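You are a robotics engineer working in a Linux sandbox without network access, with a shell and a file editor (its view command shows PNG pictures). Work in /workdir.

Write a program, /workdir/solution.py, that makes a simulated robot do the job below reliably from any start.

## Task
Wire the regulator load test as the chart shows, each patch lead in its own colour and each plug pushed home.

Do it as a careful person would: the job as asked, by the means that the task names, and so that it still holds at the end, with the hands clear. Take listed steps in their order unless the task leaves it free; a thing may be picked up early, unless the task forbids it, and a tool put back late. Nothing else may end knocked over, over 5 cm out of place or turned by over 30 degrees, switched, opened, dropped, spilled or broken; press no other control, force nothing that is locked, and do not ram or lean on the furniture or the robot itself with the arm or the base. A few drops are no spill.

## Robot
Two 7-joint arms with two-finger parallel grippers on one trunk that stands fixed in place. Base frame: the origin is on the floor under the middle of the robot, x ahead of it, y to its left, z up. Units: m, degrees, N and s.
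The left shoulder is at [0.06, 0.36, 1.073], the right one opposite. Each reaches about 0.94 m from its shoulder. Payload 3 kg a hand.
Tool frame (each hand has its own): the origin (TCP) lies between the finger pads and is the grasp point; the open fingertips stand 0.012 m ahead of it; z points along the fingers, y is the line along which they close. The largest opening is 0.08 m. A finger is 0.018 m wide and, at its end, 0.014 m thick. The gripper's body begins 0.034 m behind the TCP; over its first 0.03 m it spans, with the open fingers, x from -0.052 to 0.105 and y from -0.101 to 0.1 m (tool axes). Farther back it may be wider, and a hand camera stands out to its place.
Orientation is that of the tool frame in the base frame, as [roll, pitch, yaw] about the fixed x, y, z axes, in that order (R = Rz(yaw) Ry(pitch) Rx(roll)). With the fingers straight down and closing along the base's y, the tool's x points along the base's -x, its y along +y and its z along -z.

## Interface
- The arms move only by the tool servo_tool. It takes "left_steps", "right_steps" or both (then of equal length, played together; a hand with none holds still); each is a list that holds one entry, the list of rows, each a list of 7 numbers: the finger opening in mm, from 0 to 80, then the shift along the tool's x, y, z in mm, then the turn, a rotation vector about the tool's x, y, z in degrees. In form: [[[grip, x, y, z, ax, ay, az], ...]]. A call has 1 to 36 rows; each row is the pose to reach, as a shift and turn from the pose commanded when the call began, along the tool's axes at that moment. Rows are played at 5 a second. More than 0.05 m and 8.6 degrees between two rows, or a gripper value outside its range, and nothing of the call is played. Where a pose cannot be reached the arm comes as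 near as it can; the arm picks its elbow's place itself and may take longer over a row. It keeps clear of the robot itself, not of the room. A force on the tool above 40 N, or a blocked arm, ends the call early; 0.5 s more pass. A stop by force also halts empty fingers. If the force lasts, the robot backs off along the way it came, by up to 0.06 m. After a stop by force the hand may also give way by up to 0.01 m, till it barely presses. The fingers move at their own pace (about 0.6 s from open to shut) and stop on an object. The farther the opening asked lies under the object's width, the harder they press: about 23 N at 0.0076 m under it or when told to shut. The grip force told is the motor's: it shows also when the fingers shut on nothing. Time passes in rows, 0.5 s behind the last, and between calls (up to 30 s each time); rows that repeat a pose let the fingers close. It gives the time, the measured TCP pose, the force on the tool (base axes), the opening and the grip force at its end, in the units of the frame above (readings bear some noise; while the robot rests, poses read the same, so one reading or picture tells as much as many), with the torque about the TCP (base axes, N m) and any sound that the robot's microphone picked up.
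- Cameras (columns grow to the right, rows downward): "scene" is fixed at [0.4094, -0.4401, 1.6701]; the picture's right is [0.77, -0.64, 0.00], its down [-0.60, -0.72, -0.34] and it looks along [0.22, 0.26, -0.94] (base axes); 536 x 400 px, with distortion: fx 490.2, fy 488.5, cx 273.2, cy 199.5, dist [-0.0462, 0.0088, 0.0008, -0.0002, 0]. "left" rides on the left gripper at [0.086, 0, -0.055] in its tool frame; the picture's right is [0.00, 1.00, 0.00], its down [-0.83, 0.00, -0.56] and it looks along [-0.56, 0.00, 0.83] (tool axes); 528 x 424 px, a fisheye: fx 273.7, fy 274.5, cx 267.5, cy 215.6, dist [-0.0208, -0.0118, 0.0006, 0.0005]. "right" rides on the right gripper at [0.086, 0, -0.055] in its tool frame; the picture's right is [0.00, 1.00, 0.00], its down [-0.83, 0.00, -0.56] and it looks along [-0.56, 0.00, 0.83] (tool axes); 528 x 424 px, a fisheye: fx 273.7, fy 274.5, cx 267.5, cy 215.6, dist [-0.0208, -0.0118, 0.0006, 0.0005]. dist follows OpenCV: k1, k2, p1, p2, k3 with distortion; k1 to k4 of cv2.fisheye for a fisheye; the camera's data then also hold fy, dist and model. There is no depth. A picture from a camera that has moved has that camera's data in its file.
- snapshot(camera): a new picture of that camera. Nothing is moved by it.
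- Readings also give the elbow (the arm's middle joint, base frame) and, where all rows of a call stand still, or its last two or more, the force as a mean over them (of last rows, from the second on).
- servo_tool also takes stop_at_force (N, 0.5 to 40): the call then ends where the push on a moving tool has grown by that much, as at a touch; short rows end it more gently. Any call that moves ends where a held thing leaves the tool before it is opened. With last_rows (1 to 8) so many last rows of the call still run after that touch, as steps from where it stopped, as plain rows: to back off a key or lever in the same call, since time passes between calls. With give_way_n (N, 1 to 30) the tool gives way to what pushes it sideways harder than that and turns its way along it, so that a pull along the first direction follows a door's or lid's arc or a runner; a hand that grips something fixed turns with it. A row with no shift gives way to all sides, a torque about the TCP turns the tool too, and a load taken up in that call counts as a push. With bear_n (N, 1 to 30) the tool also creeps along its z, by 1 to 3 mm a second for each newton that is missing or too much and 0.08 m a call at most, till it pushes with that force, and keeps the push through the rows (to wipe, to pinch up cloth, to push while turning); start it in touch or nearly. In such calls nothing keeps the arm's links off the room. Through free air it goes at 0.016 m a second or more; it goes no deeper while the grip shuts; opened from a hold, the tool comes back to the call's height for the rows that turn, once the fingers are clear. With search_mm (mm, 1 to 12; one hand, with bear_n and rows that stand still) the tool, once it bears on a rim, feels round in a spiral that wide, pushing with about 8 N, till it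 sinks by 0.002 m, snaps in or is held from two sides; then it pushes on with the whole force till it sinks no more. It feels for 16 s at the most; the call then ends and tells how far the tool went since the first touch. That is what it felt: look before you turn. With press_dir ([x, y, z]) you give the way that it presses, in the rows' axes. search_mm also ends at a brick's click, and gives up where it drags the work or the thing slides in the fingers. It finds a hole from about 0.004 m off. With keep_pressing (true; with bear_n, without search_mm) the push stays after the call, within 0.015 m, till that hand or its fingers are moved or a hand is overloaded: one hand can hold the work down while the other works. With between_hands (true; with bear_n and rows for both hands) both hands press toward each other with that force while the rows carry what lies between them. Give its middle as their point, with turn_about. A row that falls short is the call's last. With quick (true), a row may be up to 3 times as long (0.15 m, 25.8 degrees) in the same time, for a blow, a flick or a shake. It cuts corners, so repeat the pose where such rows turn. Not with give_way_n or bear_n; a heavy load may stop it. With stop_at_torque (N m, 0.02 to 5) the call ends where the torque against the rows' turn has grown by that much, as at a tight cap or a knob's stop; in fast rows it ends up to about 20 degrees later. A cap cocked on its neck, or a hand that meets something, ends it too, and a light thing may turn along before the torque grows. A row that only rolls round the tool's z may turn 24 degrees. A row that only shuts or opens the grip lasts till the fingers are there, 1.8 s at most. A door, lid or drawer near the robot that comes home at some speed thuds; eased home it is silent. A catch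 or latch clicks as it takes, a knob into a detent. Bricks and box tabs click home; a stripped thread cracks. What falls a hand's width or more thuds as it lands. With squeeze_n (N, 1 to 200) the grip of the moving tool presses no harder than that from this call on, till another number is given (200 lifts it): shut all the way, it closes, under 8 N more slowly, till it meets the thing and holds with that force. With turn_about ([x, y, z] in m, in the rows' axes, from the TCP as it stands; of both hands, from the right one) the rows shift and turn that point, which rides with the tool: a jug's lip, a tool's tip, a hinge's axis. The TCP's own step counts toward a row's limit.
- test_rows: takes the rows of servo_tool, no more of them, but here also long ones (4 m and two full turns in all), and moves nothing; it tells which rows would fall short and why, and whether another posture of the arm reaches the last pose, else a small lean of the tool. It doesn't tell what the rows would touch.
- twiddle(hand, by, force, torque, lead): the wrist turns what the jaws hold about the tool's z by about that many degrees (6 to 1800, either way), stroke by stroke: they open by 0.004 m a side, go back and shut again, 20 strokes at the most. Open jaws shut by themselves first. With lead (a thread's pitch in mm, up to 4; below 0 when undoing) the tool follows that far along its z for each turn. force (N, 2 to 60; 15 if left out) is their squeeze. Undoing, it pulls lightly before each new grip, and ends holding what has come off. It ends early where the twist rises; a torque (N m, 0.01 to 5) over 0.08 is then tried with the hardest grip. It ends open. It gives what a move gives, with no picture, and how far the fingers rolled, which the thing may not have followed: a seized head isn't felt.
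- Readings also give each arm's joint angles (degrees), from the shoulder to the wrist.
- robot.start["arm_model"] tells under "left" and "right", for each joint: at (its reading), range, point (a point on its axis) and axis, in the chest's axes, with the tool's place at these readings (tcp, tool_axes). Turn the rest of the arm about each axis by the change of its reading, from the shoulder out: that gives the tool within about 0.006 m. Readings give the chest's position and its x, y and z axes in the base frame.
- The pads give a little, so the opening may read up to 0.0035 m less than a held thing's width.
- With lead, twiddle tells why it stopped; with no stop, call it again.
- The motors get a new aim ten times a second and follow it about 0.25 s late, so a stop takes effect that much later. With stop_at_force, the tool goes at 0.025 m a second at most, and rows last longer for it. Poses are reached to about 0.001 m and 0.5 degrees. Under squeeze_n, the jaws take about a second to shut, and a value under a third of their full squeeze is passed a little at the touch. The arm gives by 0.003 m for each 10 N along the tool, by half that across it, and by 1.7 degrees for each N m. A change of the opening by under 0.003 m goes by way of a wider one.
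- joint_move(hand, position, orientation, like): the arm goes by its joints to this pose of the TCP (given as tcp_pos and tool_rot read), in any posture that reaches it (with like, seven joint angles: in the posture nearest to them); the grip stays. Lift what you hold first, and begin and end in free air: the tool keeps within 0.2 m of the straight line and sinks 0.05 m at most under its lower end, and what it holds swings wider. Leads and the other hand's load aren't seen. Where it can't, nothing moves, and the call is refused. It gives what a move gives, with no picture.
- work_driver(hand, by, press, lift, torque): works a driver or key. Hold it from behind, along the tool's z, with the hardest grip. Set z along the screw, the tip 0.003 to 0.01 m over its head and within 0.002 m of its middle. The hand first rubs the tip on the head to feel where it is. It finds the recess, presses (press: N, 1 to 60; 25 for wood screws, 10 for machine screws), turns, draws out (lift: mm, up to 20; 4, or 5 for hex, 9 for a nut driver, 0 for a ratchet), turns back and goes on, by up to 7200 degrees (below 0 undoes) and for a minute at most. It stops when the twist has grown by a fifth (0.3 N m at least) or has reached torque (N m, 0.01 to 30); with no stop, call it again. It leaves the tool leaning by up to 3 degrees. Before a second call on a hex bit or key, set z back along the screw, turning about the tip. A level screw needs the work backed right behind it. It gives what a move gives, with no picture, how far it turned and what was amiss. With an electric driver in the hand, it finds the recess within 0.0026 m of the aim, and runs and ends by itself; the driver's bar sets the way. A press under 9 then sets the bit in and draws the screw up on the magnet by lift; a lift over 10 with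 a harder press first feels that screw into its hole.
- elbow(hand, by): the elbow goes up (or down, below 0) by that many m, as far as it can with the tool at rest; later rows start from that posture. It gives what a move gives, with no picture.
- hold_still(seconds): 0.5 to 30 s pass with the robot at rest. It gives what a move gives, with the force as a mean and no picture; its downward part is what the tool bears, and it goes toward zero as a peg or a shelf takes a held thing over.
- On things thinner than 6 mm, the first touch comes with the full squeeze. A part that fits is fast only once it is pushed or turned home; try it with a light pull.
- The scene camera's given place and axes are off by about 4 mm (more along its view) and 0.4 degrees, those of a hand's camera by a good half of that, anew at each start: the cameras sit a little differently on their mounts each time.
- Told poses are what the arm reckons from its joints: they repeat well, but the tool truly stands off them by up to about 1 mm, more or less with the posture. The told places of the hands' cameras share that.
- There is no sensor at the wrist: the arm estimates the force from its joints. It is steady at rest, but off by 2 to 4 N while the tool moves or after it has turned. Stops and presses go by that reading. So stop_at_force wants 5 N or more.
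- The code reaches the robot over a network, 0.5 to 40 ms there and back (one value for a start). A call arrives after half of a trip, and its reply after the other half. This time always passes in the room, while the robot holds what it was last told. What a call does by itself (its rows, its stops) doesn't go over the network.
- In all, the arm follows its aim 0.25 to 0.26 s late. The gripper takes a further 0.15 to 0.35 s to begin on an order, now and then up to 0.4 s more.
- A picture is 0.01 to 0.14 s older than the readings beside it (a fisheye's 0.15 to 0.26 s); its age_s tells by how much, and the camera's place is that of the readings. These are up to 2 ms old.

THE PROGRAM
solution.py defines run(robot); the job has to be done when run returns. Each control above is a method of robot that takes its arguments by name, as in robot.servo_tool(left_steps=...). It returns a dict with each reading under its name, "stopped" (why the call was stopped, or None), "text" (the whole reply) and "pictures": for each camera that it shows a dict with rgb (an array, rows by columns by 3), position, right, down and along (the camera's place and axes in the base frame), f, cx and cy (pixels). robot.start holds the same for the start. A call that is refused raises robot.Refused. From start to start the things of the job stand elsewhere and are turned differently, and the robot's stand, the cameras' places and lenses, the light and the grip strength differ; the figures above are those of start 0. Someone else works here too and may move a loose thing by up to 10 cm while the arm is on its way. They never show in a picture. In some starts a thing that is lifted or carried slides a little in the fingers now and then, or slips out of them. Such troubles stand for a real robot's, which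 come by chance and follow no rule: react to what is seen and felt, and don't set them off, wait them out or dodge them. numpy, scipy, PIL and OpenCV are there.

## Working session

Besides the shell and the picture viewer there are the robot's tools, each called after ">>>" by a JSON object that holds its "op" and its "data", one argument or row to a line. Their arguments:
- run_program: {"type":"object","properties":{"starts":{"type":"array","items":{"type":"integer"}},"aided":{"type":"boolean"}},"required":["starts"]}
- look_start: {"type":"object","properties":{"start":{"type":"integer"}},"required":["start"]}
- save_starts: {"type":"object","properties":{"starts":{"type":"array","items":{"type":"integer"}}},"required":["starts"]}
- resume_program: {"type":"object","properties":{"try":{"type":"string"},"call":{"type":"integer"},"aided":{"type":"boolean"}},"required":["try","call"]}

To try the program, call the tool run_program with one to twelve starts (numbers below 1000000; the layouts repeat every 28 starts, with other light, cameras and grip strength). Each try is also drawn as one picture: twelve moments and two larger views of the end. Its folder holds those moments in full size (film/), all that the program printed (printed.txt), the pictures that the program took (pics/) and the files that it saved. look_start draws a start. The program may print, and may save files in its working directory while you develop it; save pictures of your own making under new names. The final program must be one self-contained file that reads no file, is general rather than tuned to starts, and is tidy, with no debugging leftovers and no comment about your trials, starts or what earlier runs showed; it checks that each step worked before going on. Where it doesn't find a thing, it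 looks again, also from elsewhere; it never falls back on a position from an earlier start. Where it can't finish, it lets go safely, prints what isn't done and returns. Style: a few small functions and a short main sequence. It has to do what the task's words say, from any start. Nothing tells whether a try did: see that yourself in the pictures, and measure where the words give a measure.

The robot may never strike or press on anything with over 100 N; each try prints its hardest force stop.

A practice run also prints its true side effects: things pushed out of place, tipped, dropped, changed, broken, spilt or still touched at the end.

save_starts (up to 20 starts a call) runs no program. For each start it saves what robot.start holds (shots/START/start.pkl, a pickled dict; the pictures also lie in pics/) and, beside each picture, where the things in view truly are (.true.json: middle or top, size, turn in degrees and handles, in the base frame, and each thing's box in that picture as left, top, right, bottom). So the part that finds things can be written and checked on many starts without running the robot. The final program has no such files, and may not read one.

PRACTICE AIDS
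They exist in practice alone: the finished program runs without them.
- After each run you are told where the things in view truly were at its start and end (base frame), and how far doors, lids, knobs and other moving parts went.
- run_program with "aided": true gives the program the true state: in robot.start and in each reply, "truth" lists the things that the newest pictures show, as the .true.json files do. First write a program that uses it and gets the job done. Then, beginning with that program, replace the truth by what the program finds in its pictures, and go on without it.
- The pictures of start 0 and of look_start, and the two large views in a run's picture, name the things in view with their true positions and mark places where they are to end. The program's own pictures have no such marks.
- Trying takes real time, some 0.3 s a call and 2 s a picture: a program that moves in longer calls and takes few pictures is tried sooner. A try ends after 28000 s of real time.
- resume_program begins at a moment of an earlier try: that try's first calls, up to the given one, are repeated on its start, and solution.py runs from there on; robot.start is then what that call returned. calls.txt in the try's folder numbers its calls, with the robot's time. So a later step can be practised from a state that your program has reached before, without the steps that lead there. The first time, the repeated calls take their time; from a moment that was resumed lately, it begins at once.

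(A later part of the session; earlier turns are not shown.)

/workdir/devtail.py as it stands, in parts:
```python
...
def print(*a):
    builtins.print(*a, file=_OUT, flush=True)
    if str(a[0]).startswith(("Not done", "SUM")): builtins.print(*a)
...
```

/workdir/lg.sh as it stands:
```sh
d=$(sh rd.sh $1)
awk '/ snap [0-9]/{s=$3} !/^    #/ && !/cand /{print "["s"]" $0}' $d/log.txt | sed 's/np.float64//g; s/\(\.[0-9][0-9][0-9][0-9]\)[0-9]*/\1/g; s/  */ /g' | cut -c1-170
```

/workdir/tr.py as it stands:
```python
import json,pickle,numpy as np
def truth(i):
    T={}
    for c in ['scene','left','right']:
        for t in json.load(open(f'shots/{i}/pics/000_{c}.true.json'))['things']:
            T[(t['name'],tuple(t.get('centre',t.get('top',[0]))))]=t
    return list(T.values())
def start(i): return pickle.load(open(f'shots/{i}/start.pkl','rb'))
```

```bash
cd /workdir && sed -n 270,645p main.py
```

```text
def blobs(view, colour, plane):
    """Points of a plane behind which the view shows something of a plug's colour and width."""
    mask = (patches(view, colour, plane) > 0.5).astype(np.uint8)
    width = cv2.GaussianBlur(cv2.distanceTransform(mask, cv2.DIST_L2, 5), (0, 0), 1) * CELL
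    while width.max() > 0.0035:
        row, col = np.unravel_index(width.argmax(), width.shape)
        cv2.circle(width, (int(col), int(row)), 6, 0, -1)
        yield plane[row, col]


def find_plugs(views, colour, bench, anywhere=False):
    """The loose plugs of a colour, likeliest first; on and behind the rig only if `anywhere`."""
    ways = np.array(list(product(range(0, 360, 15), (0, 20, 45, 70))))
    guesses = []
    for view in views:
        for spot in blobs(view, colour, bench.plane):
            if not anywhere and not bench.in_front(spot):
                continue
            ray = (view.pos - spot) / (view.pos - spot)[2]
            places = spot + np.arange(0.002, 0.06 if anywhere else 0.025, 0.005)[:, None] * ray
            places = places[places[:, 2] > bench.lookup(bench.solid, places)]
            if len(places):
                params = np.array([np.r_[place, 0, 0] for place in places])[:, None] + np.pad(ways, [(0, 0), (3, 0)])
                params = params.reshape(-1, 5)
                scores = plausible(views, colour, params)
                guesses.append((scores.max(), lying(params[scores.argmax()])))
    found = []
    for score, guess in sorted(guesses, key=lambda item: -item[0])[:12]:
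        if score > 0.25 and all(np.linalg.norm(middle(guess) - middle(p)) > 0.008 or guess.axis @ p.axis < 0.8 for _, p in found):
            plug, scores = fit_plug(views, colour, guess, 0.003)
            found.append((np.nansum(scores) / (np.isfinite(scores).sum() + 0.05), plug))
    plugs = []
    for score, plug in sorted(found, key=lambda item: -item[0]):
        print("  cand", colour, round(score, 2), middle(plug).round(4), yaw_pitch(plug.axis).round(1))  # DEV
        if score > 0.66 and all(np.linalg.norm(middle(plug) - middle(p)) > 0.0105 for p in plugs + bench.seated()):
            plugs.append(plug)
    return plugs[:len(bench.vacant(colour))]


def fit_held(view, colour, hand, held):
    """The plug in the fingers as the picture shows it: slid along its axis, or clearly turned."""
    def shifted(params):
        angle = np.radians(lean(held) + params[..., 2])
        axis = np.stack([np.sin(angle), 0 * angle, np.cos(angle)], -1)
        shift = params[..., :1] * held.axis + params[..., 1:2] * np.cross(held.axis, [0, 1, 0])
        return Plug(held.tip + 0.032 * (axis - held.axis) + shift + params[..., 3:] * [0, 1, 0], axis)

    def score(params, scale):
        tip, axis = shifted(params)
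        return (over_views(sharpness, [view], colour, Plug(hand.pos + tip @ hand.rot.T, axis @ hand.rot.T))
                - 0.004 * np.sum((params / scale) ** 2, 1))

    fits = []
    for scale, handicap in (([0.004, 0.0001, 0.2, 0.0015], 0), ([0.004, 0.0015, 25, 0.0015], 0.07)):
        best = climb(partial(score, scale=scale), np.zeros(4), scale, 10, 1000)
        fits.append((score(best[None], scale)[0] - handicap, best))
    print("  held fit", [(round(float(f[0]), 3), (f[1] * [1000, 1000, 1, 1000]).round(1).tolist()) for f in fits])  # DEV
    return shifted(max(fits, key=lambda fit: fit[0])[1] * [1, 1, 1, 0])


# ---------------------------------------------------------------- the bench

def on_rig(name, shifts):
    """A socket's place in the rig's frame, with the instruments shifted from their usual places."""
    x, y = shifts[INSTRUMENTS[name.split()[0]]]
    return np.array([x, y + SOCKETS[name], PANEL])


class Bench:
    """The rig's place, what is plugged in, and maps of heights round it (x back, y left)."""

    CORNER = np.array([-0.40, -0.52])

    def __init__(self, x, y, yaw, shifts=np.zeros((4, 2))):
        self.origin, self.yaw, self.rot = np.array([x, y, 0.0]), yaw, turn("z", yaw)
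        self.shifts = shifts
        self.plugged = set()
        cells = lattice(np.arange(self.CORNER[0], 0.3, CELL), np.arange(self.CORNER[1], 0.6, CELL), TABLE + 0.004)
        self.plane = self.world(cells[:, :, 0])
        self.x, self.y = cells[:, :, 0, 0], cells[:, :, 0, 1]
        self.solid = np.full(self.x.shape, TABLE)
        for front, back, half, top in ((-0.033, 0.083, 0.25, TABLE + 0.008), (-0.02, 0.07, 0.236, PANEL)):
            self.solid[(self.x > front) & (self.x < back) & (np.abs(self.y) < half)] = top
        self.clutter = {colour: np.zeros(self.x.shape) for colour in CHART}

    def world(self, points):
        return np.asarray(points) @ self.rot.T + self.origin

    def local(self, points):
        return (points - self.origin) @ self.rot

    def socket(self, name):
        return self.world(on_rig(name, self.shifts))

    def vacant(self, colour):
        return [name for name in CHART[colour] if name not in self.plugged]

    def seated(self):
        return [Plug(self.socket(name) - PIN * UP, -UP) for name in self.plugged]

    def in_front(self, point):
        x, y, _ = self.local(point)
        return x > FRONT_EDGE - 0.01 and RIGHT_EDGE - 0.01 < y < 0.36 and (x < -0.025 or abs(y) > 0.28 and x < 0.05)

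    def lookup(self, heights, points):
        cell = np.rint((self.local(points)[..., :2] - self.CORNER) / CELL).astype(int)
        cell = np.clip(cell, 0, np.array(heights.shape) - 1)
        return heights[cell[..., 0], cell[..., 1]]

    def obstacles(self):
        """Heights that the hand has to stay over: rig, seated plugs, chart and wall, with margins."""
        heights = self.solid + np.where(self.solid > TABLE, 0.003, -0.001)
        heights[(np.abs(self.x - 0.042) < 0.015) & (np.abs(self.y + 0.05) < 0.047)] = PANEL + 0.02
        for name in self.plugged:
            heights[np.hypot(self.x, self.y - SOCKETS[name]) < 0.007] = PANEL + 0.044
        heights = np.where(self.x > 0.08, PANEL + 2 * (self.x - 0.08), heights)
        heights[self.y < WALL + 0.01] = 2
        return cv2.dilate(heights, disc(0.008))

    def note_clutter(self, views):
        """Maps the plugs and leads on the table, as far as the views show it."""
        for colour, heights in self.clutter.items():
            least = np.fmin.reduce([patches(view, colour, self.plane) for view in views])
            mask = ((least > 0.5) & (self.solid == TABLE)).astype(np.uint8)
            thick = cv2.morphologyEx(mask, cv2.MORPH_OPEN, disc(0.009))
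            seen = np.isfinite(least)
            heights[seen] = (mask * (TABLE + 0.004) + thick * 0.008)[seen]

    def clutter_round(self, colour, plug):
        """The clutter without that plug and the start of its lead."""
        offset = (self.plane - plug.tip)[..., :2]
        back = np.clip(-offset @ unit(plug.axis[:2]), 0, LENGTH)[..., None]
        away = np.linalg.norm(offset + back * unit(plug.axis[:2]), axis=-1)
        return np.max([heights * (away > (0.011 if name in (colour, "black") else 0))
                       for name, heights in self.clutter.items()], 0)


def rig_pattern(yaw, cell):
    """The red, yellow, green and blue of the rig's top, seen from above."""
    points = lattice(np.arange(-34, 35) * cell, np.arange(-85, 86) * cell, 0.0)[:, :, 0] @ turn("z", yaw)
    x, y = points[..., 0], points[..., 1]
    rings = sum(np.hypot(x, y - SOCKETS[name]) < 0.008 for name in RED_SOCKETS)
    boxes = [(np.abs(x - 0.025) < 0.045) & (np.abs(y - mid) < half)
             for mid, half in ((0.19, 0.045), (-0.05, 0.08), (0.09, 0.045))]
    pattern = np.dstack([10 * rings] + boxes).astype(np.float32)
    return pattern - pattern.mean((0, 1))


def spot_rig(views, cell=0.003):
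    """The bench, to a few mm, from the colours of the instruments."""
    plane = lattice(np.arange(0.4, 1.05, cell), np.arange(-0.8, 0.4, cell), PANEL)[:, :, 0]
    seen = sum(np.nan_to_num(view.sample(np.dstack([view.colour[name] for name in ("red", "yellow", "green", "blue")]), plane))
               for view in views)
    matches = {yaw: cv2.matchTemplate(seen, rig_pattern(yaw, cell), cv2.TM_CCORR) for yaw in range(-12, 13)}
    yaw = max(matches, key=lambda key: matches[key].max())
    row, col = np.unravel_index(matches[yaw].argmax(), matches[yaw].shape)
    return Bench(*plane[row + 34, col + 85, :2], yaw)


def spot_ring(view, near):
    """The pixel at the middle of the red socket near that point, or None."""
    steps = np.arange(-100, 101) * 0.00025
    plane = lattice(steps, steps, 0.0)[:, :, 0]
    radius = np.linalg.norm(plane[56:-56, 56:-56], axis=-1)
    ring = cv2.GaussianBlur(((radius > 0.0033) & (radius < 0.0082)).astype(np.float32), (0, 0), 2)
    red = view.sample(view.colour["red"], near + plane)
    if np.isnan(red).any() or red.max() < 0.3:
        return None
    match = cv2.matchTemplate(red, ring - ring.mean(), cv2.TM_CCORR)
    row, col = np.unravel_index(match.argmax(), match.shape)
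    if np.corrcoef(red[row:row + 89, col:col + 89].ravel(), ring.ravel())[0, 1] > 0.85:
        return np.array(view.project(near + plane[row + 44, col + 44]))
    return None


def calibrate(views, rough):
    """The bench and the camera's mount that fit the red sockets in all views, or None."""
    marks = [(view, name, spot_ring(view, rough.socket(name))) for view in views for name in RED_SOCKETS]
    marks = [mark for mark in marks if mark[2] is not None]
    if len(marks) < 10:
        return None

    def misfit(p):
        for view in views:
            view.remount(p[4:10] / 1000)
        origin, rot, shifts = rough.origin + p[:3] / 1000, turn("z", rough.yaw + p[3] / 5), p[10:].reshape(4, 2) / 1000
        errors = [view.project(origin + rot @ on_rig(name, shifts)) - pixel for view, name, pixel in marks]
        return np.r_[np.ravel(errors) / 0.6, p[2] / 0.4, p[4:7] / 1.5, p[7:10] / 4, p[10:] / 0.7]

    fit = least_squares(lambda p: misfit(p - 100), np.full(18, 100.0), loss="soft_l1", diff_step=1e-3)
    p = fit.x - 100
    print("calib", len(marks), p.round(1).tolist(), np.sqrt(np.mean(fit.fun ** 2)).round(2), rough.origin[:2] + p[:2] / 1000)  # DEV
    x, y = rough.origin[:2] + p[:2] / 1000
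    return Bench(x, y, rough.yaw + p[3] / 5, p[10:].reshape(4, 2) / 1000), p[4:10] / 1000


# ---------------------------------------------------------------- the hand

class Arm:
    """The arm's kinematics, for choosing postures that keep it off the wall on its right."""

    REST = np.array([20, 30, 0, 120, -8, 30, 0])
    PULL = np.array([0, 0, 0.01, 0, 0.015, 0, 0.001])

    def __init__(self, model, chest):
        self.at, self.range, self.axes = (np.array(model[name]) for name in ("at", "range", "axis"))
        self.points, self.tcp = np.add(model["point"], chest), np.add(model["tcp"], chest)
        self.tool, self.wall = np.transpose(model["tool_axes"]), -np.inf

    def chain(self, angles):
        """The tool's pose and the joints' places."""
        rot, shift, joints = np.eye(3), np.zeros(3), []
        turns = Rotation.from_rotvec(unit(self.axes) * (angles - self.at)[:, None], degrees=True)
        for point, step in zip(self.points, turns.as_matrix()):
            joints.append(shift + rot @ point)
            rot = rot @ step
            shift = joints[-1] - rot @ point
        return shift + rot @ self.tcp, rot @ self.tool, np.array(joints)

    def posture(self, pos, rot):
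        """The joint angles for a pose with the elbow up and the wrist unflipped, or None."""
        def misfit(angles):
            tcp, axes, joints = self.chain(angles)
            near_wall = np.maximum(self.wall + np.array([0.22, 0.12]) - joints[[3, 5], 1], 0)
            return np.r_[1000 * (tcp - pos), 200 * (axes - rot).ravel(), 100 * near_wall,
                         self.PULL * (angles - self.REST)]

        fit = least_squares(misfit, self.REST, bounds=(self.range + [1, -1]).T, max_nfev=40)
        return fit.x if np.abs(fit.fun).max() < 1 else None


class Hand:
    """One arm: its latest readings, straight moves and its camera."""

    def __init__(self, robot, side):
        self.robot, self.side, self.grip, self.mount, self.heard = robot, side, 80, np.zeros(6), ""
        self.arm = Arm(robot.start["arm_model"][side], robot.start["chest position"])
        self.read(robot.start)

    def read(self, reply):
        self.pos = np.array(reply[self.side + "_tcp_pos"])
        self.rot = turn("xyz", reply[self.side + "_tool_rot"])
        self.gap = reply[self.side + "_finger_gap"]
        self.heard += " " + str(reply.get("heard", ""))
        return reply["stopped"]

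    def row(self, pos, rot):
        """The shift (mm) and turn (degrees) from here to a pose."""
        return np.r_[(pos - self.pos) @ self.rot * 1000, Rotation.from_matrix(self.rot.T @ rot).as_rotvec(degrees=True)]

    def steps(self, rows):
        return {self.side + "_steps": [[[float(self.grip), *map(float, row)] for row in rows]]}

    def play(self, rows, **options):
        return self.read(self.robot.servo_tool(**self.steps(rows), **options))

    def move(self, pos, rot=None, grip=None, step=40, **options):
        """Goes straight to a pose by `step` mm a row; tells why it stopped early, if it did."""
        self.grip = self.grip if grip is None else grip
        row = self.row(pos, self.rot if rot is None else rot)
        count = min(int(max(np.linalg.norm(row[:3]) / step, np.linalg.norm(row[3:]) / 8)) + 1, 36)
        return self.play([row * (k + 1) / count for k in range(count)], **options)

    def set_grip(self, grip):
        self.grip = grip
        self.play(np.zeros((2, 6)))

    def squeeze(self, force):
        self.play(np.zeros((3, 6)), squeeze_n=force)

    def press(self, force, search):
        """Bears down, feeling round for a hole."""
        self.play(np.zeros((2, 6)), bear_n=force, search_mm=search, press_dir=(-UP @ self.rot).tolist())

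    def reaches(self, *poses):
        reply = self.robot.test_rows(**self.steps([self.row(*pose) for pose in poses]))
        return "fall short" not in reply["text"]

    def raise_elbow(self):
        self.read(self.robot.elbow(hand=self.side, by=0.1))

    def rise(self, height):
        if self.pos[2] < height - 0.005:
            self.move(np.r_[self.pos[:2], height], step=25)

    def holds(self):
        return 0.009 < self.gap < 0.0135

    def look(self, masked=True):
        """A view, once the arm has come to rest."""
        self.read(self.robot.hold_still(seconds=0.6))
        view = View(self.robot.snapshot(camera=self.side)["pictures"][self.side], self.mount)
        for part in parts_in_view(self.gap * 1000) if masked else []:
            view.hide(self.pos + part @ self.rot.T)
        return view


def look_from(hand, bench, x, y, z, yaw=0, tilt=5):
    """A view with the open hand at this pose of the bench's frame, or nearer if that is too far."""
    pos, rot = bench.world([x, y, z]), attitude(bench.yaw + yaw, tilt)
    while not in_reach(pos, rot):
        pos[:2] += 0.01 * unit((SHOULDER - pos)[:2])
    hand.move(pos, rot, grip=80)
    return hand.look()


def survey(robot, hand):
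    """Finds the rig and calibrates the hand's camera on it; gives the bench and views of the table."""
    views = [View(picture) for picture in robot.start["pictures"].values()]
    for y in (-0.2, -0.4, 0.0):
        rough = spot_rig(views)
        views = [look_from(hand, rough, *pose) for pose in (
            (-0.15, -0.2, 0.95), (-0.15, 0, 0.95), (-0.15, 0.2, 0.95), (-0.05, 0.13, 0.89, 0, -35),
            (-0.06, 0.06, 0.89, -35, 0), (-0.06, -0.1, 0.89, 35, 0), (-0.05, -0.1, 0.89, 0, -35))]
        fit = calibrate(views, rough)
        if fit:
            bench, hand.mount = fit
            return bench, views[:3]
        hand.move(np.array([0.55, y, 1.08]), attitude(0, 0))
        views = [hand.look(), View(robot.snapshot(camera="scene")["pictures"]["scene"])]
    return None, []


def seek(hand, bench, colour, near):
    """Looks for a lead's loose plugs: near a point first, then all over the bench."""
    first = np.clip(bench.local(near)[1], -0.19, 0.25)
    for x, y, z in ((-0.13, first, 0.94), (-0.14, -0.17, 0.97), (-0.14, 0.2, 0.97), (-0.03, first, 0.98), (-0.2, 0, 0.97)):
        sides = sorted((y - 0.06, y + 0.06), key=lambda side: abs(side - bench.local(hand.pos)[1]))
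        views = [look_from(hand, bench, x, side, z) for side in sides]
        bench.note_clutter(views)
        plugs = find_plugs(views, colour, bench) or find_plugs(views, colour, bench, anywhere=True)
        if plugs:
            return plugs
    return []


# ---------------------------------------------------------------- taking a plug

def in_tool(plug, pos, rot):
    """A plug in the tool frame, once the fingers have shut on it at this pose."""
    axis = unit(plug.axis @ rot * [1, 0, 1])
    return Plug((middle(plug) - pos) @ rot * [1, 0, 1] + MIDDLE * axis, axis)


def hold(angle, ahead, out):
    """A plug in the tool frame at this lean, its middle ahead of the TCP and out toward the fingertips."""
    axis = turn("y", angle)[:, 2]
    return Plug((MIDDLE + ahead) * axis + out * np.sign(angle) * np.cross(axis, [0, 1, 0]), axis)


def grasp_place(plug, rot, ahead=0.0, deeper=0.0):
    """The TCP's place for taking a plug with the very fingertips, so that the hand can lean over it."""
    angle = lean(Plug(None, plug.axis @ rot))
    held = hold(angle, ahead + np.interp(abs(angle), (LEAN, 140), (0.005, -0.007)),
                np.interp(abs(angle), (LEAN, 70, 90, 110), (0.0086, 0.0115, 0.0105, 0.0115)) - deeper)
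    pos = middle(plug) - rot @ middle(held)
    pos[..., 2] = np.maximum(pos[..., 2], TABLE + finger_drop(rot))
    return pos


def crowding(bench, clutter, points):
    """How deep, in mm summed over the points, the hand reaches into plugs and leads."""
    return 1000 * np.maximum(bench.lookup(clutter, points) - points[..., 2], 0).sum(-1)


def grasps(bench, colour, plug):
    """The ways to take a plug that keep the hand off the rig, best first."""
    obstacles, clutter, free = bench.obstacles(), bench.clutter_round(colour, plug), []
    for yaw, tilt in product(wrap(yaw_pitch(plug.axis)[0] + np.arange(0, 360, 15)), range(-40, 91 - LEAN, 10)):
        rot = attitude(yaw, tilt)
        angle, skew = lean(Plug(None, plug.axis @ rot)), np.arcsin(min(abs(plug.axis @ rot[:, 1]), 1))
        if not (-110 < yaw < 170 and LEAN - 8 < abs(angle) < 125 and skew < 1.06):
            continue
        cost = 3 * skew + abs(abs(angle) - LEAN) / 50 + 3 * (angle < 0) + skew * abs(abs(angle) - 90) / 15
        for ahead, play in product((0, -0.005, 0.005), (10, 6)):
            pos, gap = grasp_place(plug, rot, ahead, 0.005 * min(skew, 0.5)), 12 / np.cos(skew) + 18 * np.tan(skew) + play
```

View /workdir/start0/pics/000_scene.png

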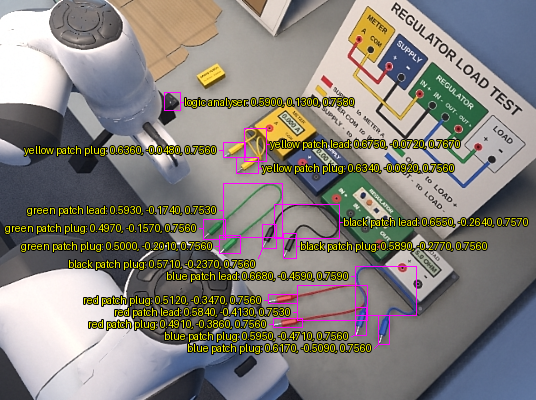

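```bash
cd /workdir && ls runs/011_start0 runs/011_start0/film; sh lg.sh 11.0 | head -120; cat e2.py; cat rd.sh; cat t6.py; nproc
```

```text
runs/011_start0:
calls.txt
film
film.png
log.pkl
log.txt
pics
printed.txt
solution.py

runs/011_start0/film:
00_0s.png
01_23s.png
02_66s.png
03_87s.png
04_110s.png
05_155s.png
06_208s.png
07_315s.png
08_397s.png
09_491s.png
10_672s.png
11_685s.png
[6]calib 17 [5.6, 0.2, -0.1, -5.1, -0.3, -0.6, 0.7, 0.2, 2.7, -2.9, -0.0, 0.4, -0.0, -1.4, 0.0, -0.2, 0.0, 1.1] 0.31 [ 0.7145 -0.2807]
[8]black ranked [[0.05, 0.0], [0.25, 1.0]] [([-0.141, 0.045, 0.757], [24.0, -3.0]), ([-0.122, 0.005, 0.756], [24.0, -2.0])]
[8] grasp cost 0.05 [ 0.5786 -0.2338 0.7652] gap 22 lean 43 tilt 50
[10] close black [0.88 0.79] [ 0.5738 -0.2357 0.7558] [24.9 0.5]
[10] TRUE far black err [1.1 0.3 0.7] pitch -2.7 true 0 yaw 24.3 true 25
[10] TRUE close black err [0.9 0.4 0. ] pitch 0.0 true 0 yaw 24.9 true 25
[10] grasp cost 0.00 [ 0.5783 -0.2336 0.7646] gap 22 lean 40 tilt 50
[11] held fit [(0.63, [1.3, 0.0, 0.0, 0.2]), (0.561, [1.4, 0.6, 0.9, 0.2])]
[11] TRUE prior black err [-0.5 -0.1 1.2] pitch 89.8 true 89 yaw -20.8 true 0
[11] TRUE held black err [-0.5 -0. -0.1] pitch 89.8 true 89 yaw -19.5 true 0
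[11] depth 6.9
[11] pushed 16.1 snap [ 0.7151 -0.212 0.7719]
[12]== black SUPPLY - True
[14]black ranked [[0.22, 0.0]] [([-0.116, 0.007, 0.756], [21.0, -1.0])]
[14] grasp cost 0.22 [ 0.6023 -0.2728 0.7658] gap 22 lean 51 tilt 40
[16] close black [0.85 0.87] [ 0.599 -0.275 0.7583] [21.9 -1.9]
[16] TRUE far black err [0.8 1.1 0.3] pitch -1.1 true 0 yaw 21.3 true 22
[16] TRUE close black err [1.2 0.3 2.3] pitch -1.9 true 0 yaw 21.9 true 22
[16] grasp cost 0.24 [ 0.6026 -0.2736 0.7679] gap 22 lean 52 tilt 40
[16] lay [ 0.574 -0.266 0.766] [-180. -38. -165.]
[17] held fit [(0.649, [0.8, 0.0, 0.0, 0.1]), (0.579, [0.6, 0.9, 9.3, 0.1])]
[17] TRUE prior black err [0. 0.1 0.4] pitch 89.7 true 90 yaw 180.0 true 0
[17] TRUE held black err [ 0. 0.1 -0.3] pitch 89.7 true 90 yaw 180.0 true 0
[17] depth 1.3
[17] searched 11.3
[17] pushed 16.5 snap [ 0.7142 -0.3109 0.7715]
[18]== black IN - True
[20]green ranked [[0.0, 0.0], [0.0, 1.0]] [([-0.214, 0.124, 0.756], [3.0, -0.0]), ([-0.211, 0.08, 0.756], [3.0, 0.0])]
[20] grasp cost 0.00 [ 0.5055 -0.1566 0.7646] gap 22 lean 40 tilt 50
[22] close green [1. 0.97] [ 0.5003 -0.157 0.7561] [ 4.2 -0.6]
[22] TRUE far green err [ 1.5 -0. 0. ] pitch -0.1 true 0 yaw 3.3 true 4
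[22] TRUE close green err [ 1.3 -0.1 0. ] pitch 0.0 true 0 yaw 4.2 true 4
[22] grasp cost 0.00 [ 0.5053 -0.1566 0.7646] gap 22 lean 40 tilt 50
[23] held fit [(0.557, [2.8, 0.0, -0.0, 0.5]), (0.498, [3.0, 1.0, -1.1, 0.5])]
[23] TRUE prior green err [1.4 0.2 2.7] pitch 89.7 true 88 yaw -49.5 true 0
[23] TRUE held green err [ 1.4 0.2 -0.1] pitch 89.7 true 88 yaw -53.6 true 0
[23] depth 7.4
[23] pushed 15.9 snap [ 0.7158 -0.391 0.7721]
[24]== green OUT + True
[26]green ranked [[0.01, 0.0]] [([-0.164, -0.011, 0.756], [-54.0, -0.0])]
[26] grasp cost 0.01 [ 0.5536 -0.2957 0.7646] gap 22 lean 40 tilt 50
[28] close green [1. 0.95] [ 0.5509 -0.2916 0.7559] [-54.2 -0.5]
[28] TRUE far green err [ 1.5 -0. -0.1] pitch -0.3 true 0 yaw -54.3 true 126
[28] TRUE close green err [1.7 0. 0. ] pitch 0.0 true 0 yaw -54.2 true 126
[28] grasp cost 0.00 [ 0.5538 -0.2957 0.7646] gap 22 lean 40 tilt 50
[29] held fit [(0.544, [0.3, 0.0, 0.0, 0.5]), (0.49, [-0.2, 2.2, 1.7, 0.5])]
[29] TRUE prior green err [ 1.4 -0.4 -0.2] pitch 89.7 true 81 yaw -14.2 true 135
[29] TRUE held green err [ 1.4 -0.4 -0.5] pitch 89.7 true 81 yaw -13.2 true 135
[29] depth 0.8
[29] searched 2.5
[30] held fit [(0.52, [-0.7, 0.0, 0.0, 0.5]), (0.487, [-0.9, 1.7, 10.0, 0.5])]
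[30] TRUE prior green err [ 2.5 0.1 -1.4] pitch 89.9 true 71 yaw -72.4 true 137
[30] TRUE held green err [ 2.5 0.1 -0.7] pitch 89.9 true 71 yaw -60.4 true 137
[30] depth 1.6
[30] searched 2.6
[31] held fit [(0.518, [-0.1, 0.0, 0.0, 0.1]), (0.5, [-0.6, 1.2, 17.1, 0.2])]
[31] TRUE prior green err [ 2.5 0.7 -0.9] pitch 89.8 true 68 yaw -179.9 true 138
[31] TRUE held green err [ 2.5 0.7 -0.8] pitch 89.9 true 68 yaw -179.9 true 138
[31] depth 2.5
[31] searched 16.0
[31] pushed 16.3 [ 0.7022 -0.4536 0.7717]
[31] pushed 15.3 [ 0.7151 -0.4499 0.7727]
[31] lay [ 0.551 -0.292 0.765] [180. -50. 165.]
[31]== green LOAD + False
[33]green ranked [[0.0, 0.0]] [([-0.17, -0.007, 0.756], [-83.0, -0.0])]
[33] grasp cost 0.00 [ 0.5453 -0.2927 0.7646] gap 22 lean 40 tilt 50
[35] close green [1. 0.95] [ 0.5448 -0.2873 0.7558] [-82.7 -1.4]
[35] TRUE far green err [ 1.5 -0.7 0. ] pitch -0.1 true 0 yaw -83.4 true -84
[35] TRUE close green err [ 1.6 -0.3 0. ] pitch 0.0 true 0 yaw -82.7 true -84
[35] grasp cost 0.00 [ 0.5455 -0.2923 0.7646] gap 22 lean 40 tilt 50
[36] held fit [(0.551, [-0.1, 0.0, -0.0, 0.7]), (0.495, [0.0, 1.5, 0.4, 0.7])]
[36] TRUE prior green err [-1.3 -0.6 -0.4] pitch 89.8 true 89 yaw -90.6 true 88
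[36] TRUE held green err [-1.3 -0.6 -0.2] pitch 89.8 true 89 yaw -91.2 true 88
[36] depth 1.4
[36] searched 10.2
[36] pushed 15.8 snap [ 0.7136 -0.4499 0.7722]
[37]== green LOAD + True
[39]blue ranked [[0.61, 0.0], [0.84, 1.0]] [([-0.094, -0.227, 0.756], [29.0, -0.0]), ([-0.116, -0.188, 0.756], [29.0, -1.0])]
[39] grasp cost 0.61 [ 0.6215 -0.5066 0.767 ] gap 22 lean 70 tilt 20
[41] close blue [1. 1.] [ 0.62 -0.5071 0.7555] [29.4 0.8]
[41] TRUE far blue err [ 1.5 0.8 -0.4] pitch -0.3 true 0 yaw 29.0 true 30
[41] TRUE close blue err [1. 0.8 0. ] pitch 0.0 true 0 yaw 29.4 true 30
[41] grasp cost 0.40 [ 0.6221 -0.506 0.7665] gap 22 lean 60 tilt 30
[41] lay [ 0.573 -0.507 0.767] [180. -30. 180.]
[42] held fit [(0.525, [2.0, 0.0, 0.0, 0.5]), (0.455, [1.9, 0.2, 1.5, 0.5])]
[42] TRUE prior blue err [-1.7 0.4 1.7] pitch 89.4 true 89 yaw 15.4 true 0
[42] TRUE held blue err [-1.7 0.4 -0.3] pitch 89.4 true 89 yaw 15.1 true 0
[42] depth 0.1
[42] searched 3.7
[43] held fit [(0.54, [0.0, -0.0, 0.0, 0.5]), (0.471, [-0.0, 0.4, 1.3, 0.5])]
[43] TRUE prior blue err [-0.6 0. -0.7] pitch 89.4 true 90 yaw -28.9 true 0
[43] TRUE held blue err [-0.6 0. -0.7] pitch 89.4 true 90 yaw -28.7 true 0
[43] depth 0.3
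[43] searched 8.4
[43] pushed 10.0 [ 0.7178 -0.4897 0.778 ]
[43] pushed 16.2 snap [ 0.7146 -0.49 0.7718]
[44]== blue LOAD - True
[46]blue ranked [[0.3, 0.0]] [([-0.085, -0.189, 0.76], [5.0, 15.0])]
[46] grasp cost 0.30 [ 0.6298 -0.4701 0.77 ] gap 22 lean 55 tilt 20
[48] close blue [0.87 1. ] [ 0.6288 -0.4698 0.7604] [ 6. 17.]
[48] TRUE far blue err [ 1.4 0.6 -0. ] pitch 15.0 true 16 yaw 5.3 true 1
[48] TRUE close blue err [0.9 1. 0.8] pitch 17.0 true 16 yaw 6.0 true 1
[48] grasp cost 0.26 [ 0.6292 -0.4697 0.7708] gap 22 lean 53 tilt 20
[48] lay [ 0.562 -0.471 0.766] [180. -37. 180.]
[49] held fit [(0.586, [2.1, 0.0, 0.0, 0.5]), (0.519, [2.2, 0.9, 0.1, 0.5])]
[49] TRUE prior blue err [-0.4 0.4 1.6] pitch 89.7 true 89 yaw -110.5 true 0
[49] TRUE held blue err [-0.4 0.4 -0.4] pitch 89.7 true 89 yaw -108.4 true 0
[49] depth 1.1
[49] searched 10.3
[49] pushed 16.0 snap [ 0.7143 -0.3512 0.772 ]
[50]== blue OUT - True
[52]red ranked [[0.01, 0.0], [0.01, 1.0]] [([-0.2, -0.067, 0.756], [-30.0, -0.0]), ([-0.22, -0.106, 0.756], [-30.0, -1.0])]
[52] grasp cost 0.01 [ 0.5194 -0.3506 0.7647] gap 22 lean 40 tilt 50
[54] close red [1. 0.94] [ 0.5149 -0.348 0.7559] [-29.3 0.4]
[54] TRUE far red err [ 2.3 -0.1 0.1] pitch -0.4 true 0 yaw -30.0 true -29
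[54] TRUE close red err [ 2.1 -0. 0. ] pitch 0.0 true 0 yaw -29.3 true -29
[54] grasp cost 0.00 [ 0.5192 -0.3505 0.7646] gap 22 lean 40 tilt 50
[55] held fit [(0.583, [1.5, 0.0, 0.0, 0.2]), (0.519, [1.4, 1.0, 2.8, 0.1])]
[55] TRUE prior red err [-0.4 -0.2 1.3] pitch 89.9 true 89 yaw -37.0 true 0
[55] TRUE held red err [-0.4 -0.2 -0.1] pitch 89.9 true 89 yaw -36.4 true 0
def _run(robot):
    Hand(robot, "left").move(np.array([0.38, 0.5, 1.1]), attitude(0, 0))
    hand = Hand(robot, "right"); bench = Bench(0.664, -0.18, 0); hand.arm.wall = -0.58
    held = hold(40, 0.005, 0.0086)
    def say(tag):
        r = _P.last; print("SUM", tag, r["time_s"], r["right_tcp_pos"], r["right_tool_rot"][1], [round(x) for x in r["right_joint angles"]], r["right_elbow"][1], r["stopped"])
    def travel(pos, rot):
        q = hand.arm.posture(pos, rot)
        r = robot.joint_move(hand="right", position=pos.tolist(), orientation=Rotation.from_matrix(rot).as_euler("xyz", degrees=True).tolist(), like=q.tolist()); hand.read(r)
        say(str(q.round().astype(int)) + str(((hand.pos - pos) * 1000).round(1)))
        return r
    hand.set_grip(12)
    for name in ("LOAD -", "OUT +", "METER A"):
        r = travel(bench.world([-0.17, SOCKETS[name], 0.84]), attitude(0, 50))
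        travel(bench.world([-0.13, SOCKETS[name], 0.85]), attitude(0, -10))
        travel(*over_socket(bench, name, held, 0.015))
        for h in (0.005, 0.003): hand.move(*over_socket(bench, name, held, h), step=5)
        hand.move(*over_socket(bench, name, held, -0.009), step=2.5, stop_at_force=9); say("in")
        hand.play(np.zeros((30, 6))); say("wait")
        hand.move(*over_socket(bench, name, held, -0.019), step=2.5, stop_at_force=19); say("push")
        hand.move(hand.pos + bench.rot @ [-0.03, 0, 0.02], attitude(0, -30), step=12); say("back")
    print(r["text"])
# rd.sh 11.3 -> folder
n=${1%%.*}; s=${1#*.}; [ "$n" = "$1" ] && s='*'
ls -d runs/$(printf %03d $n)_start$s | tail -1
import main as M, numpy as np, time
from tr import *
np.set_printoptions(suppress=True,precision=3,linewidth=200)
S=start(0); A=M.Arm(S['arm_model']['right'],S['chest position'])
held=M.hold(40,0.005,0.0086); t=time.time(); n=0
for X in (0.664,0.764):
  for Y in (-0.18,-0.28):
    b=M.Bench(X,Y,0); A.wall=Y-0.4
    for name in ('METER A','IN -','LOAD -'):
        out=[]
        for h in (0.02,-0.016):
            q=A.posture(*M.over_socket(b,name,held,h)); n+=1
            out.append(None if q is None else (q.round().astype(int).tolist(),round(float(A.chain(q)[2][3,1]),2)))
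        print(X,Y,name,out)
print((time.time()-t)/n)
for X,Y in ((0.664,-0.18),(0.764,-0.28)):
  b=M.Bench(X,Y,0); A.wall=Y-0.4
  for x,y in ((-0.06,-0.22),(-0.06,0.2),(-0.18,-0.22),(-0.18,0.25)):
    print(X,Y,x,y,' '.join('%d:'%tilt+''.join('#' if A.posture(b.world([x,y,0.77]),M.attitude(yaw,tilt)) is not None else '.' for yaw in range(-120,181,20)) for tilt in (-40,-30,-20,0,20,50)))
2
```

View /workdir/runs/011_start0/film.png

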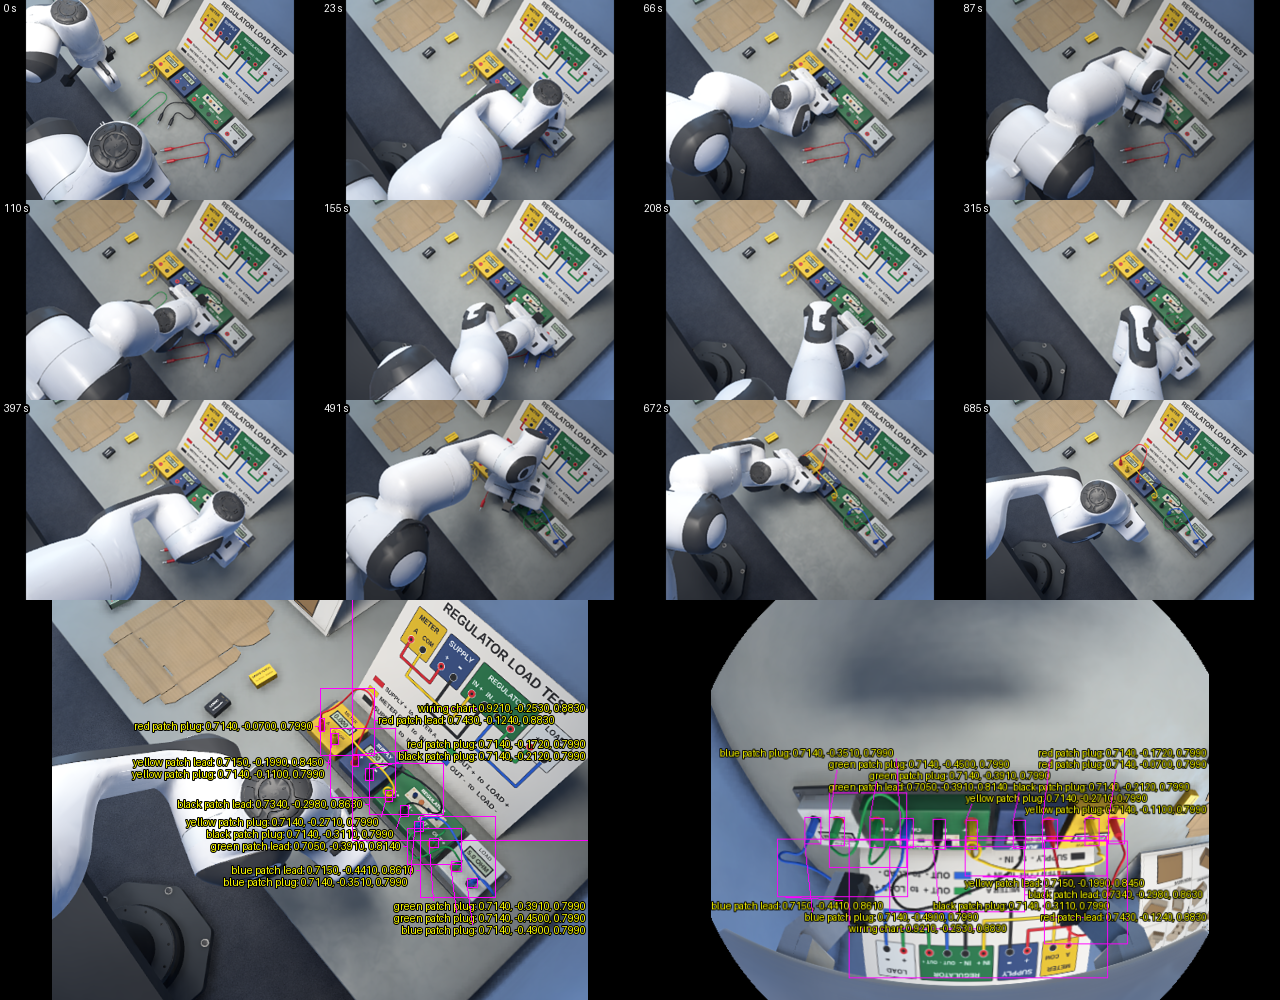

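```bash
cd /workdir && python3 t6.py; cat tr.py; cat t5.py; python3 -c "
from tr import *
S=start(0); print(S['arm_model']['right'])"
```

```text
0.664 -0.18 METER A [([69, 48, -39, 109, -20, 1, 68], -0.12), ([70, 54, -39, 108, -8, -2, 61], -0.1)]
0.664 -0.18 IN - [([44, 36, -28, 133, 0, -23, 26], -0.22), ([42, 42, -26, 131, 1, -26, 27], -0.21)]
0.664 -0.18 LOAD - [([4, 32, -11, 136, -17, -28, 15], -0.36), ([3, 38, -10, 134, -14, -32, 12], -0.36)]
0.664 -0.28 METER A [([66, 44, -40, 122, -4, -11, 47], -0.14), ([65, 49, -38, 120, -3, -13, 49], -0.13)]
0.664 -0.28 IN - [([18, 32, -13, 136, -2, -27, 12], -0.31), ([17, 38, -12, 134, -2, -31, 12], -0.3)]
0.664 -0.28 LOAD - [([-28, 33, 9, 133, -21, -25, 1], -0.46), ([-24, 39, 6, 130, -21, -28, 1], -0.46)]
0.764 -0.18 METER A [([53, 56, -29, 88, -12, 9, 54], -0.14), ([53, 61, -29, 85, -11, 7, 56], -0.14)]
0.764 -0.18 IN - [([32, 43, -21, 113, -6, -12, 27], -0.24), ([31, 49, -21, 110, -5, -15, 27], -0.24)]
0.764 -0.18 LOAD - [([5, 42, -18, 110, -52, -19, 51], -0.36), ([4, 47, -14, 111, -35, -21, 35], -0.36)]
0.764 -0.28 METER A [([49, 50, -30, 101, -9, -2, 44], -0.17), ([48, 55, -29, 99, -8, -4, 46], -0.16)]
0.764 -0.28 IN - [([12, 40, -10, 116, -6, -16, 14], -0.32), ([12, 46, -10, 114, -6, -19, 14], -0.31)]
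0.764 -0.28 LOAD - [([-26, 42, 13, 113, -16, -13, -2], -0.46), ([-23, 47, 7, 110, -26, -16, 8], -0.46)]
0.024515042702356975
0.664 -0.18 -0.06 -0.22 -40:#####.......#### -30:#######....##### -20:######...####### 0:################ 20:###############. 50:....#########...
0.664 -0.18 -0.06 0.2 -40:..############## -30:.############### -20:.############### 0:.############### 20:################ 50:..####.....####.
0.664 -0.18 -0.18 -0.22 -40:####........#### -30:#####......##### -20:#######....##### 0:################ 20:..###########... 50:....########....
0.664 -0.18 -0.18 0.25 -40:..######.####### -30:..############## -20:.############### 0:.############### 20:################ 50:..#############.
0.764 -0.28 -0.06 -0.22 -40:#######......#.. -30:################ -20:################ 0:################ 20:################ 50:........#####...
0.764 -0.28 -0.06 0.2 -40:.#############.. -30:.##############. -20:.############### 0:################ 20:################ 50:####.......####.
0.764 -0.28 -0.18 -0.22 -40:#####.....#.#### -30:#######..####### -20:################ 0:################ 20:################ 50:....########....
0.764 -0.28 -0.18 0.25 -40:.############### -30:.############### -20:.############### 0:################ 20:################ 50:..#####..#####..
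import json,pickle,numpy as np
def truth(i):
    T={}
    for c in ['scene','left','right']:
        for t in json.load(open(f'shots/{i}/pics/000_{c}.true.json'))['things']:
            T[(t['name'],tuple(t.get('centre',t.get('top',[0]))))]=t
    return list(T.values())
def start(i): return pickle.load(open(f'shots/{i}/start.pkl','rb'))
import main as M, numpy as np, cv2, json
from tr import *
np.set_printoptions(suppress=True,precision=2,linewidth=200)
D={c:[] for c in M.CHART}; T=[]; Z={c:[] for c in M.CHART}
for i in range(28):
    S=start(i)
    for t in truth(i):
        if 'patch lead' in t['name']: Z[t['name'].split()[0]].append(round((t['centre'][2]-0.75)*1000))
    for cam in ('left','right'):
        v=M.View(S['pictures'][cam]); rgb=S['pictures'][cam]['rgb'].astype(np.float32)
        for t in json.load(open(f'shots/{i}/pics/000_{cam}.true.json'))['things']:
            if 'patch plug' not in t['name']: continue
            c=np.array(t['centre'])
            if np.linalg.norm(c-v.pos)>0.42: continue
            col=t['name'].split()[0]
            P=c+M.lattice(np.arange(-4,5)*.001,np.arange(-4,5)*.001,0.)[:,:,0]
            a=v.sample(rgb,P).reshape(-1,3); w=v.sample(v.colour[col],P).ravel()
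            bg=np.nanmedian(v.sample(rgb,c+M.lattice(np.arange(-4,5)*.008,np.arange(-4,5)*.008,0.)[:,:,0]).reshape(-1,3),0)
            if np.isnan(w).any() or v.project(c)[1]>290: continue
            D[col].append(np.r_[np.median(a[np.argsort(-w)[:30]],0),bg,i,cam=='left'])
for c,d in D.items():
    d=np.array(d); L=np.log(d[:,:3]+8)-np.log(d[:,3:6]+8); r,g,b=L.T
    h={'red':r-np.maximum(g,b),'yellow':np.minimum(r,g)-b,'green':g-np.maximum(r,b),'blue':b-np.maximum(r,g),'black':-L.max(1)}[c]
    print(c,len(d),'hue vs table pct',np.percentile(h,[0,5,25,50,75,100]),'weakest',d[np.argsort(h)[1]].round(),'strongest',d[np.argmax(h)].round())
bg=np.vstack([np.array(d)[:,3:6] for d in D.values()]); L=np.log(bg+8)
print('table g',np.percentile(bg[:,1],[0,5,50,95,100]),'r-g',np.percentile(L[:,0]-L[:,1],[0,5,50,95,100]),'b-g',np.percentile(L[:,2]-L[:,1],[0,5,50,95,100]))
for c in Z: print(c,Z[c])
{'at': [-1.01, -38.76, 0.8, 155.22, 0.58, 63.57, -0.65], 'range': [[-164.0, 164.0], [-99.0, 99.0], [-164.0, 164.0], [6.0, 174.0], [-164.0, 164.0], [-33.0, 179.0], [-209.0, 119.0]], 'point': [[0.06, -0.36, 0.0], [0.06, -0.36, 0.0], [-0.1378, -0.3565, 0.2464], [-0.0735, -0.3565, 0.298], [0.307, -0.3599, 0.2008], [0.307, -0.3599, 0.2008], [0.395, -0.3608, 0.0938]], 'axis': [[0.0, 0.0, 1.0], [0.0176, 0.9998, 0.0], [-0.626, 0.011, 0.7797], [0.0067, 0.9999, -0.0088], [0.8952, -0.0099, -0.4455], [0.0112, 0.9999, 0.0003], [-0.0004, 0.0003, -1.0]], 'slides': [False, False, False, False, False, False, False], 'tcp': [0.3949, -0.3608, -0.0062], 'tool_axes': [[-1.0, -0.0001, 0.0004], [-0.0001, 1.0, 0.0003], [-0.0004, 0.0003, -1.0]]}
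```

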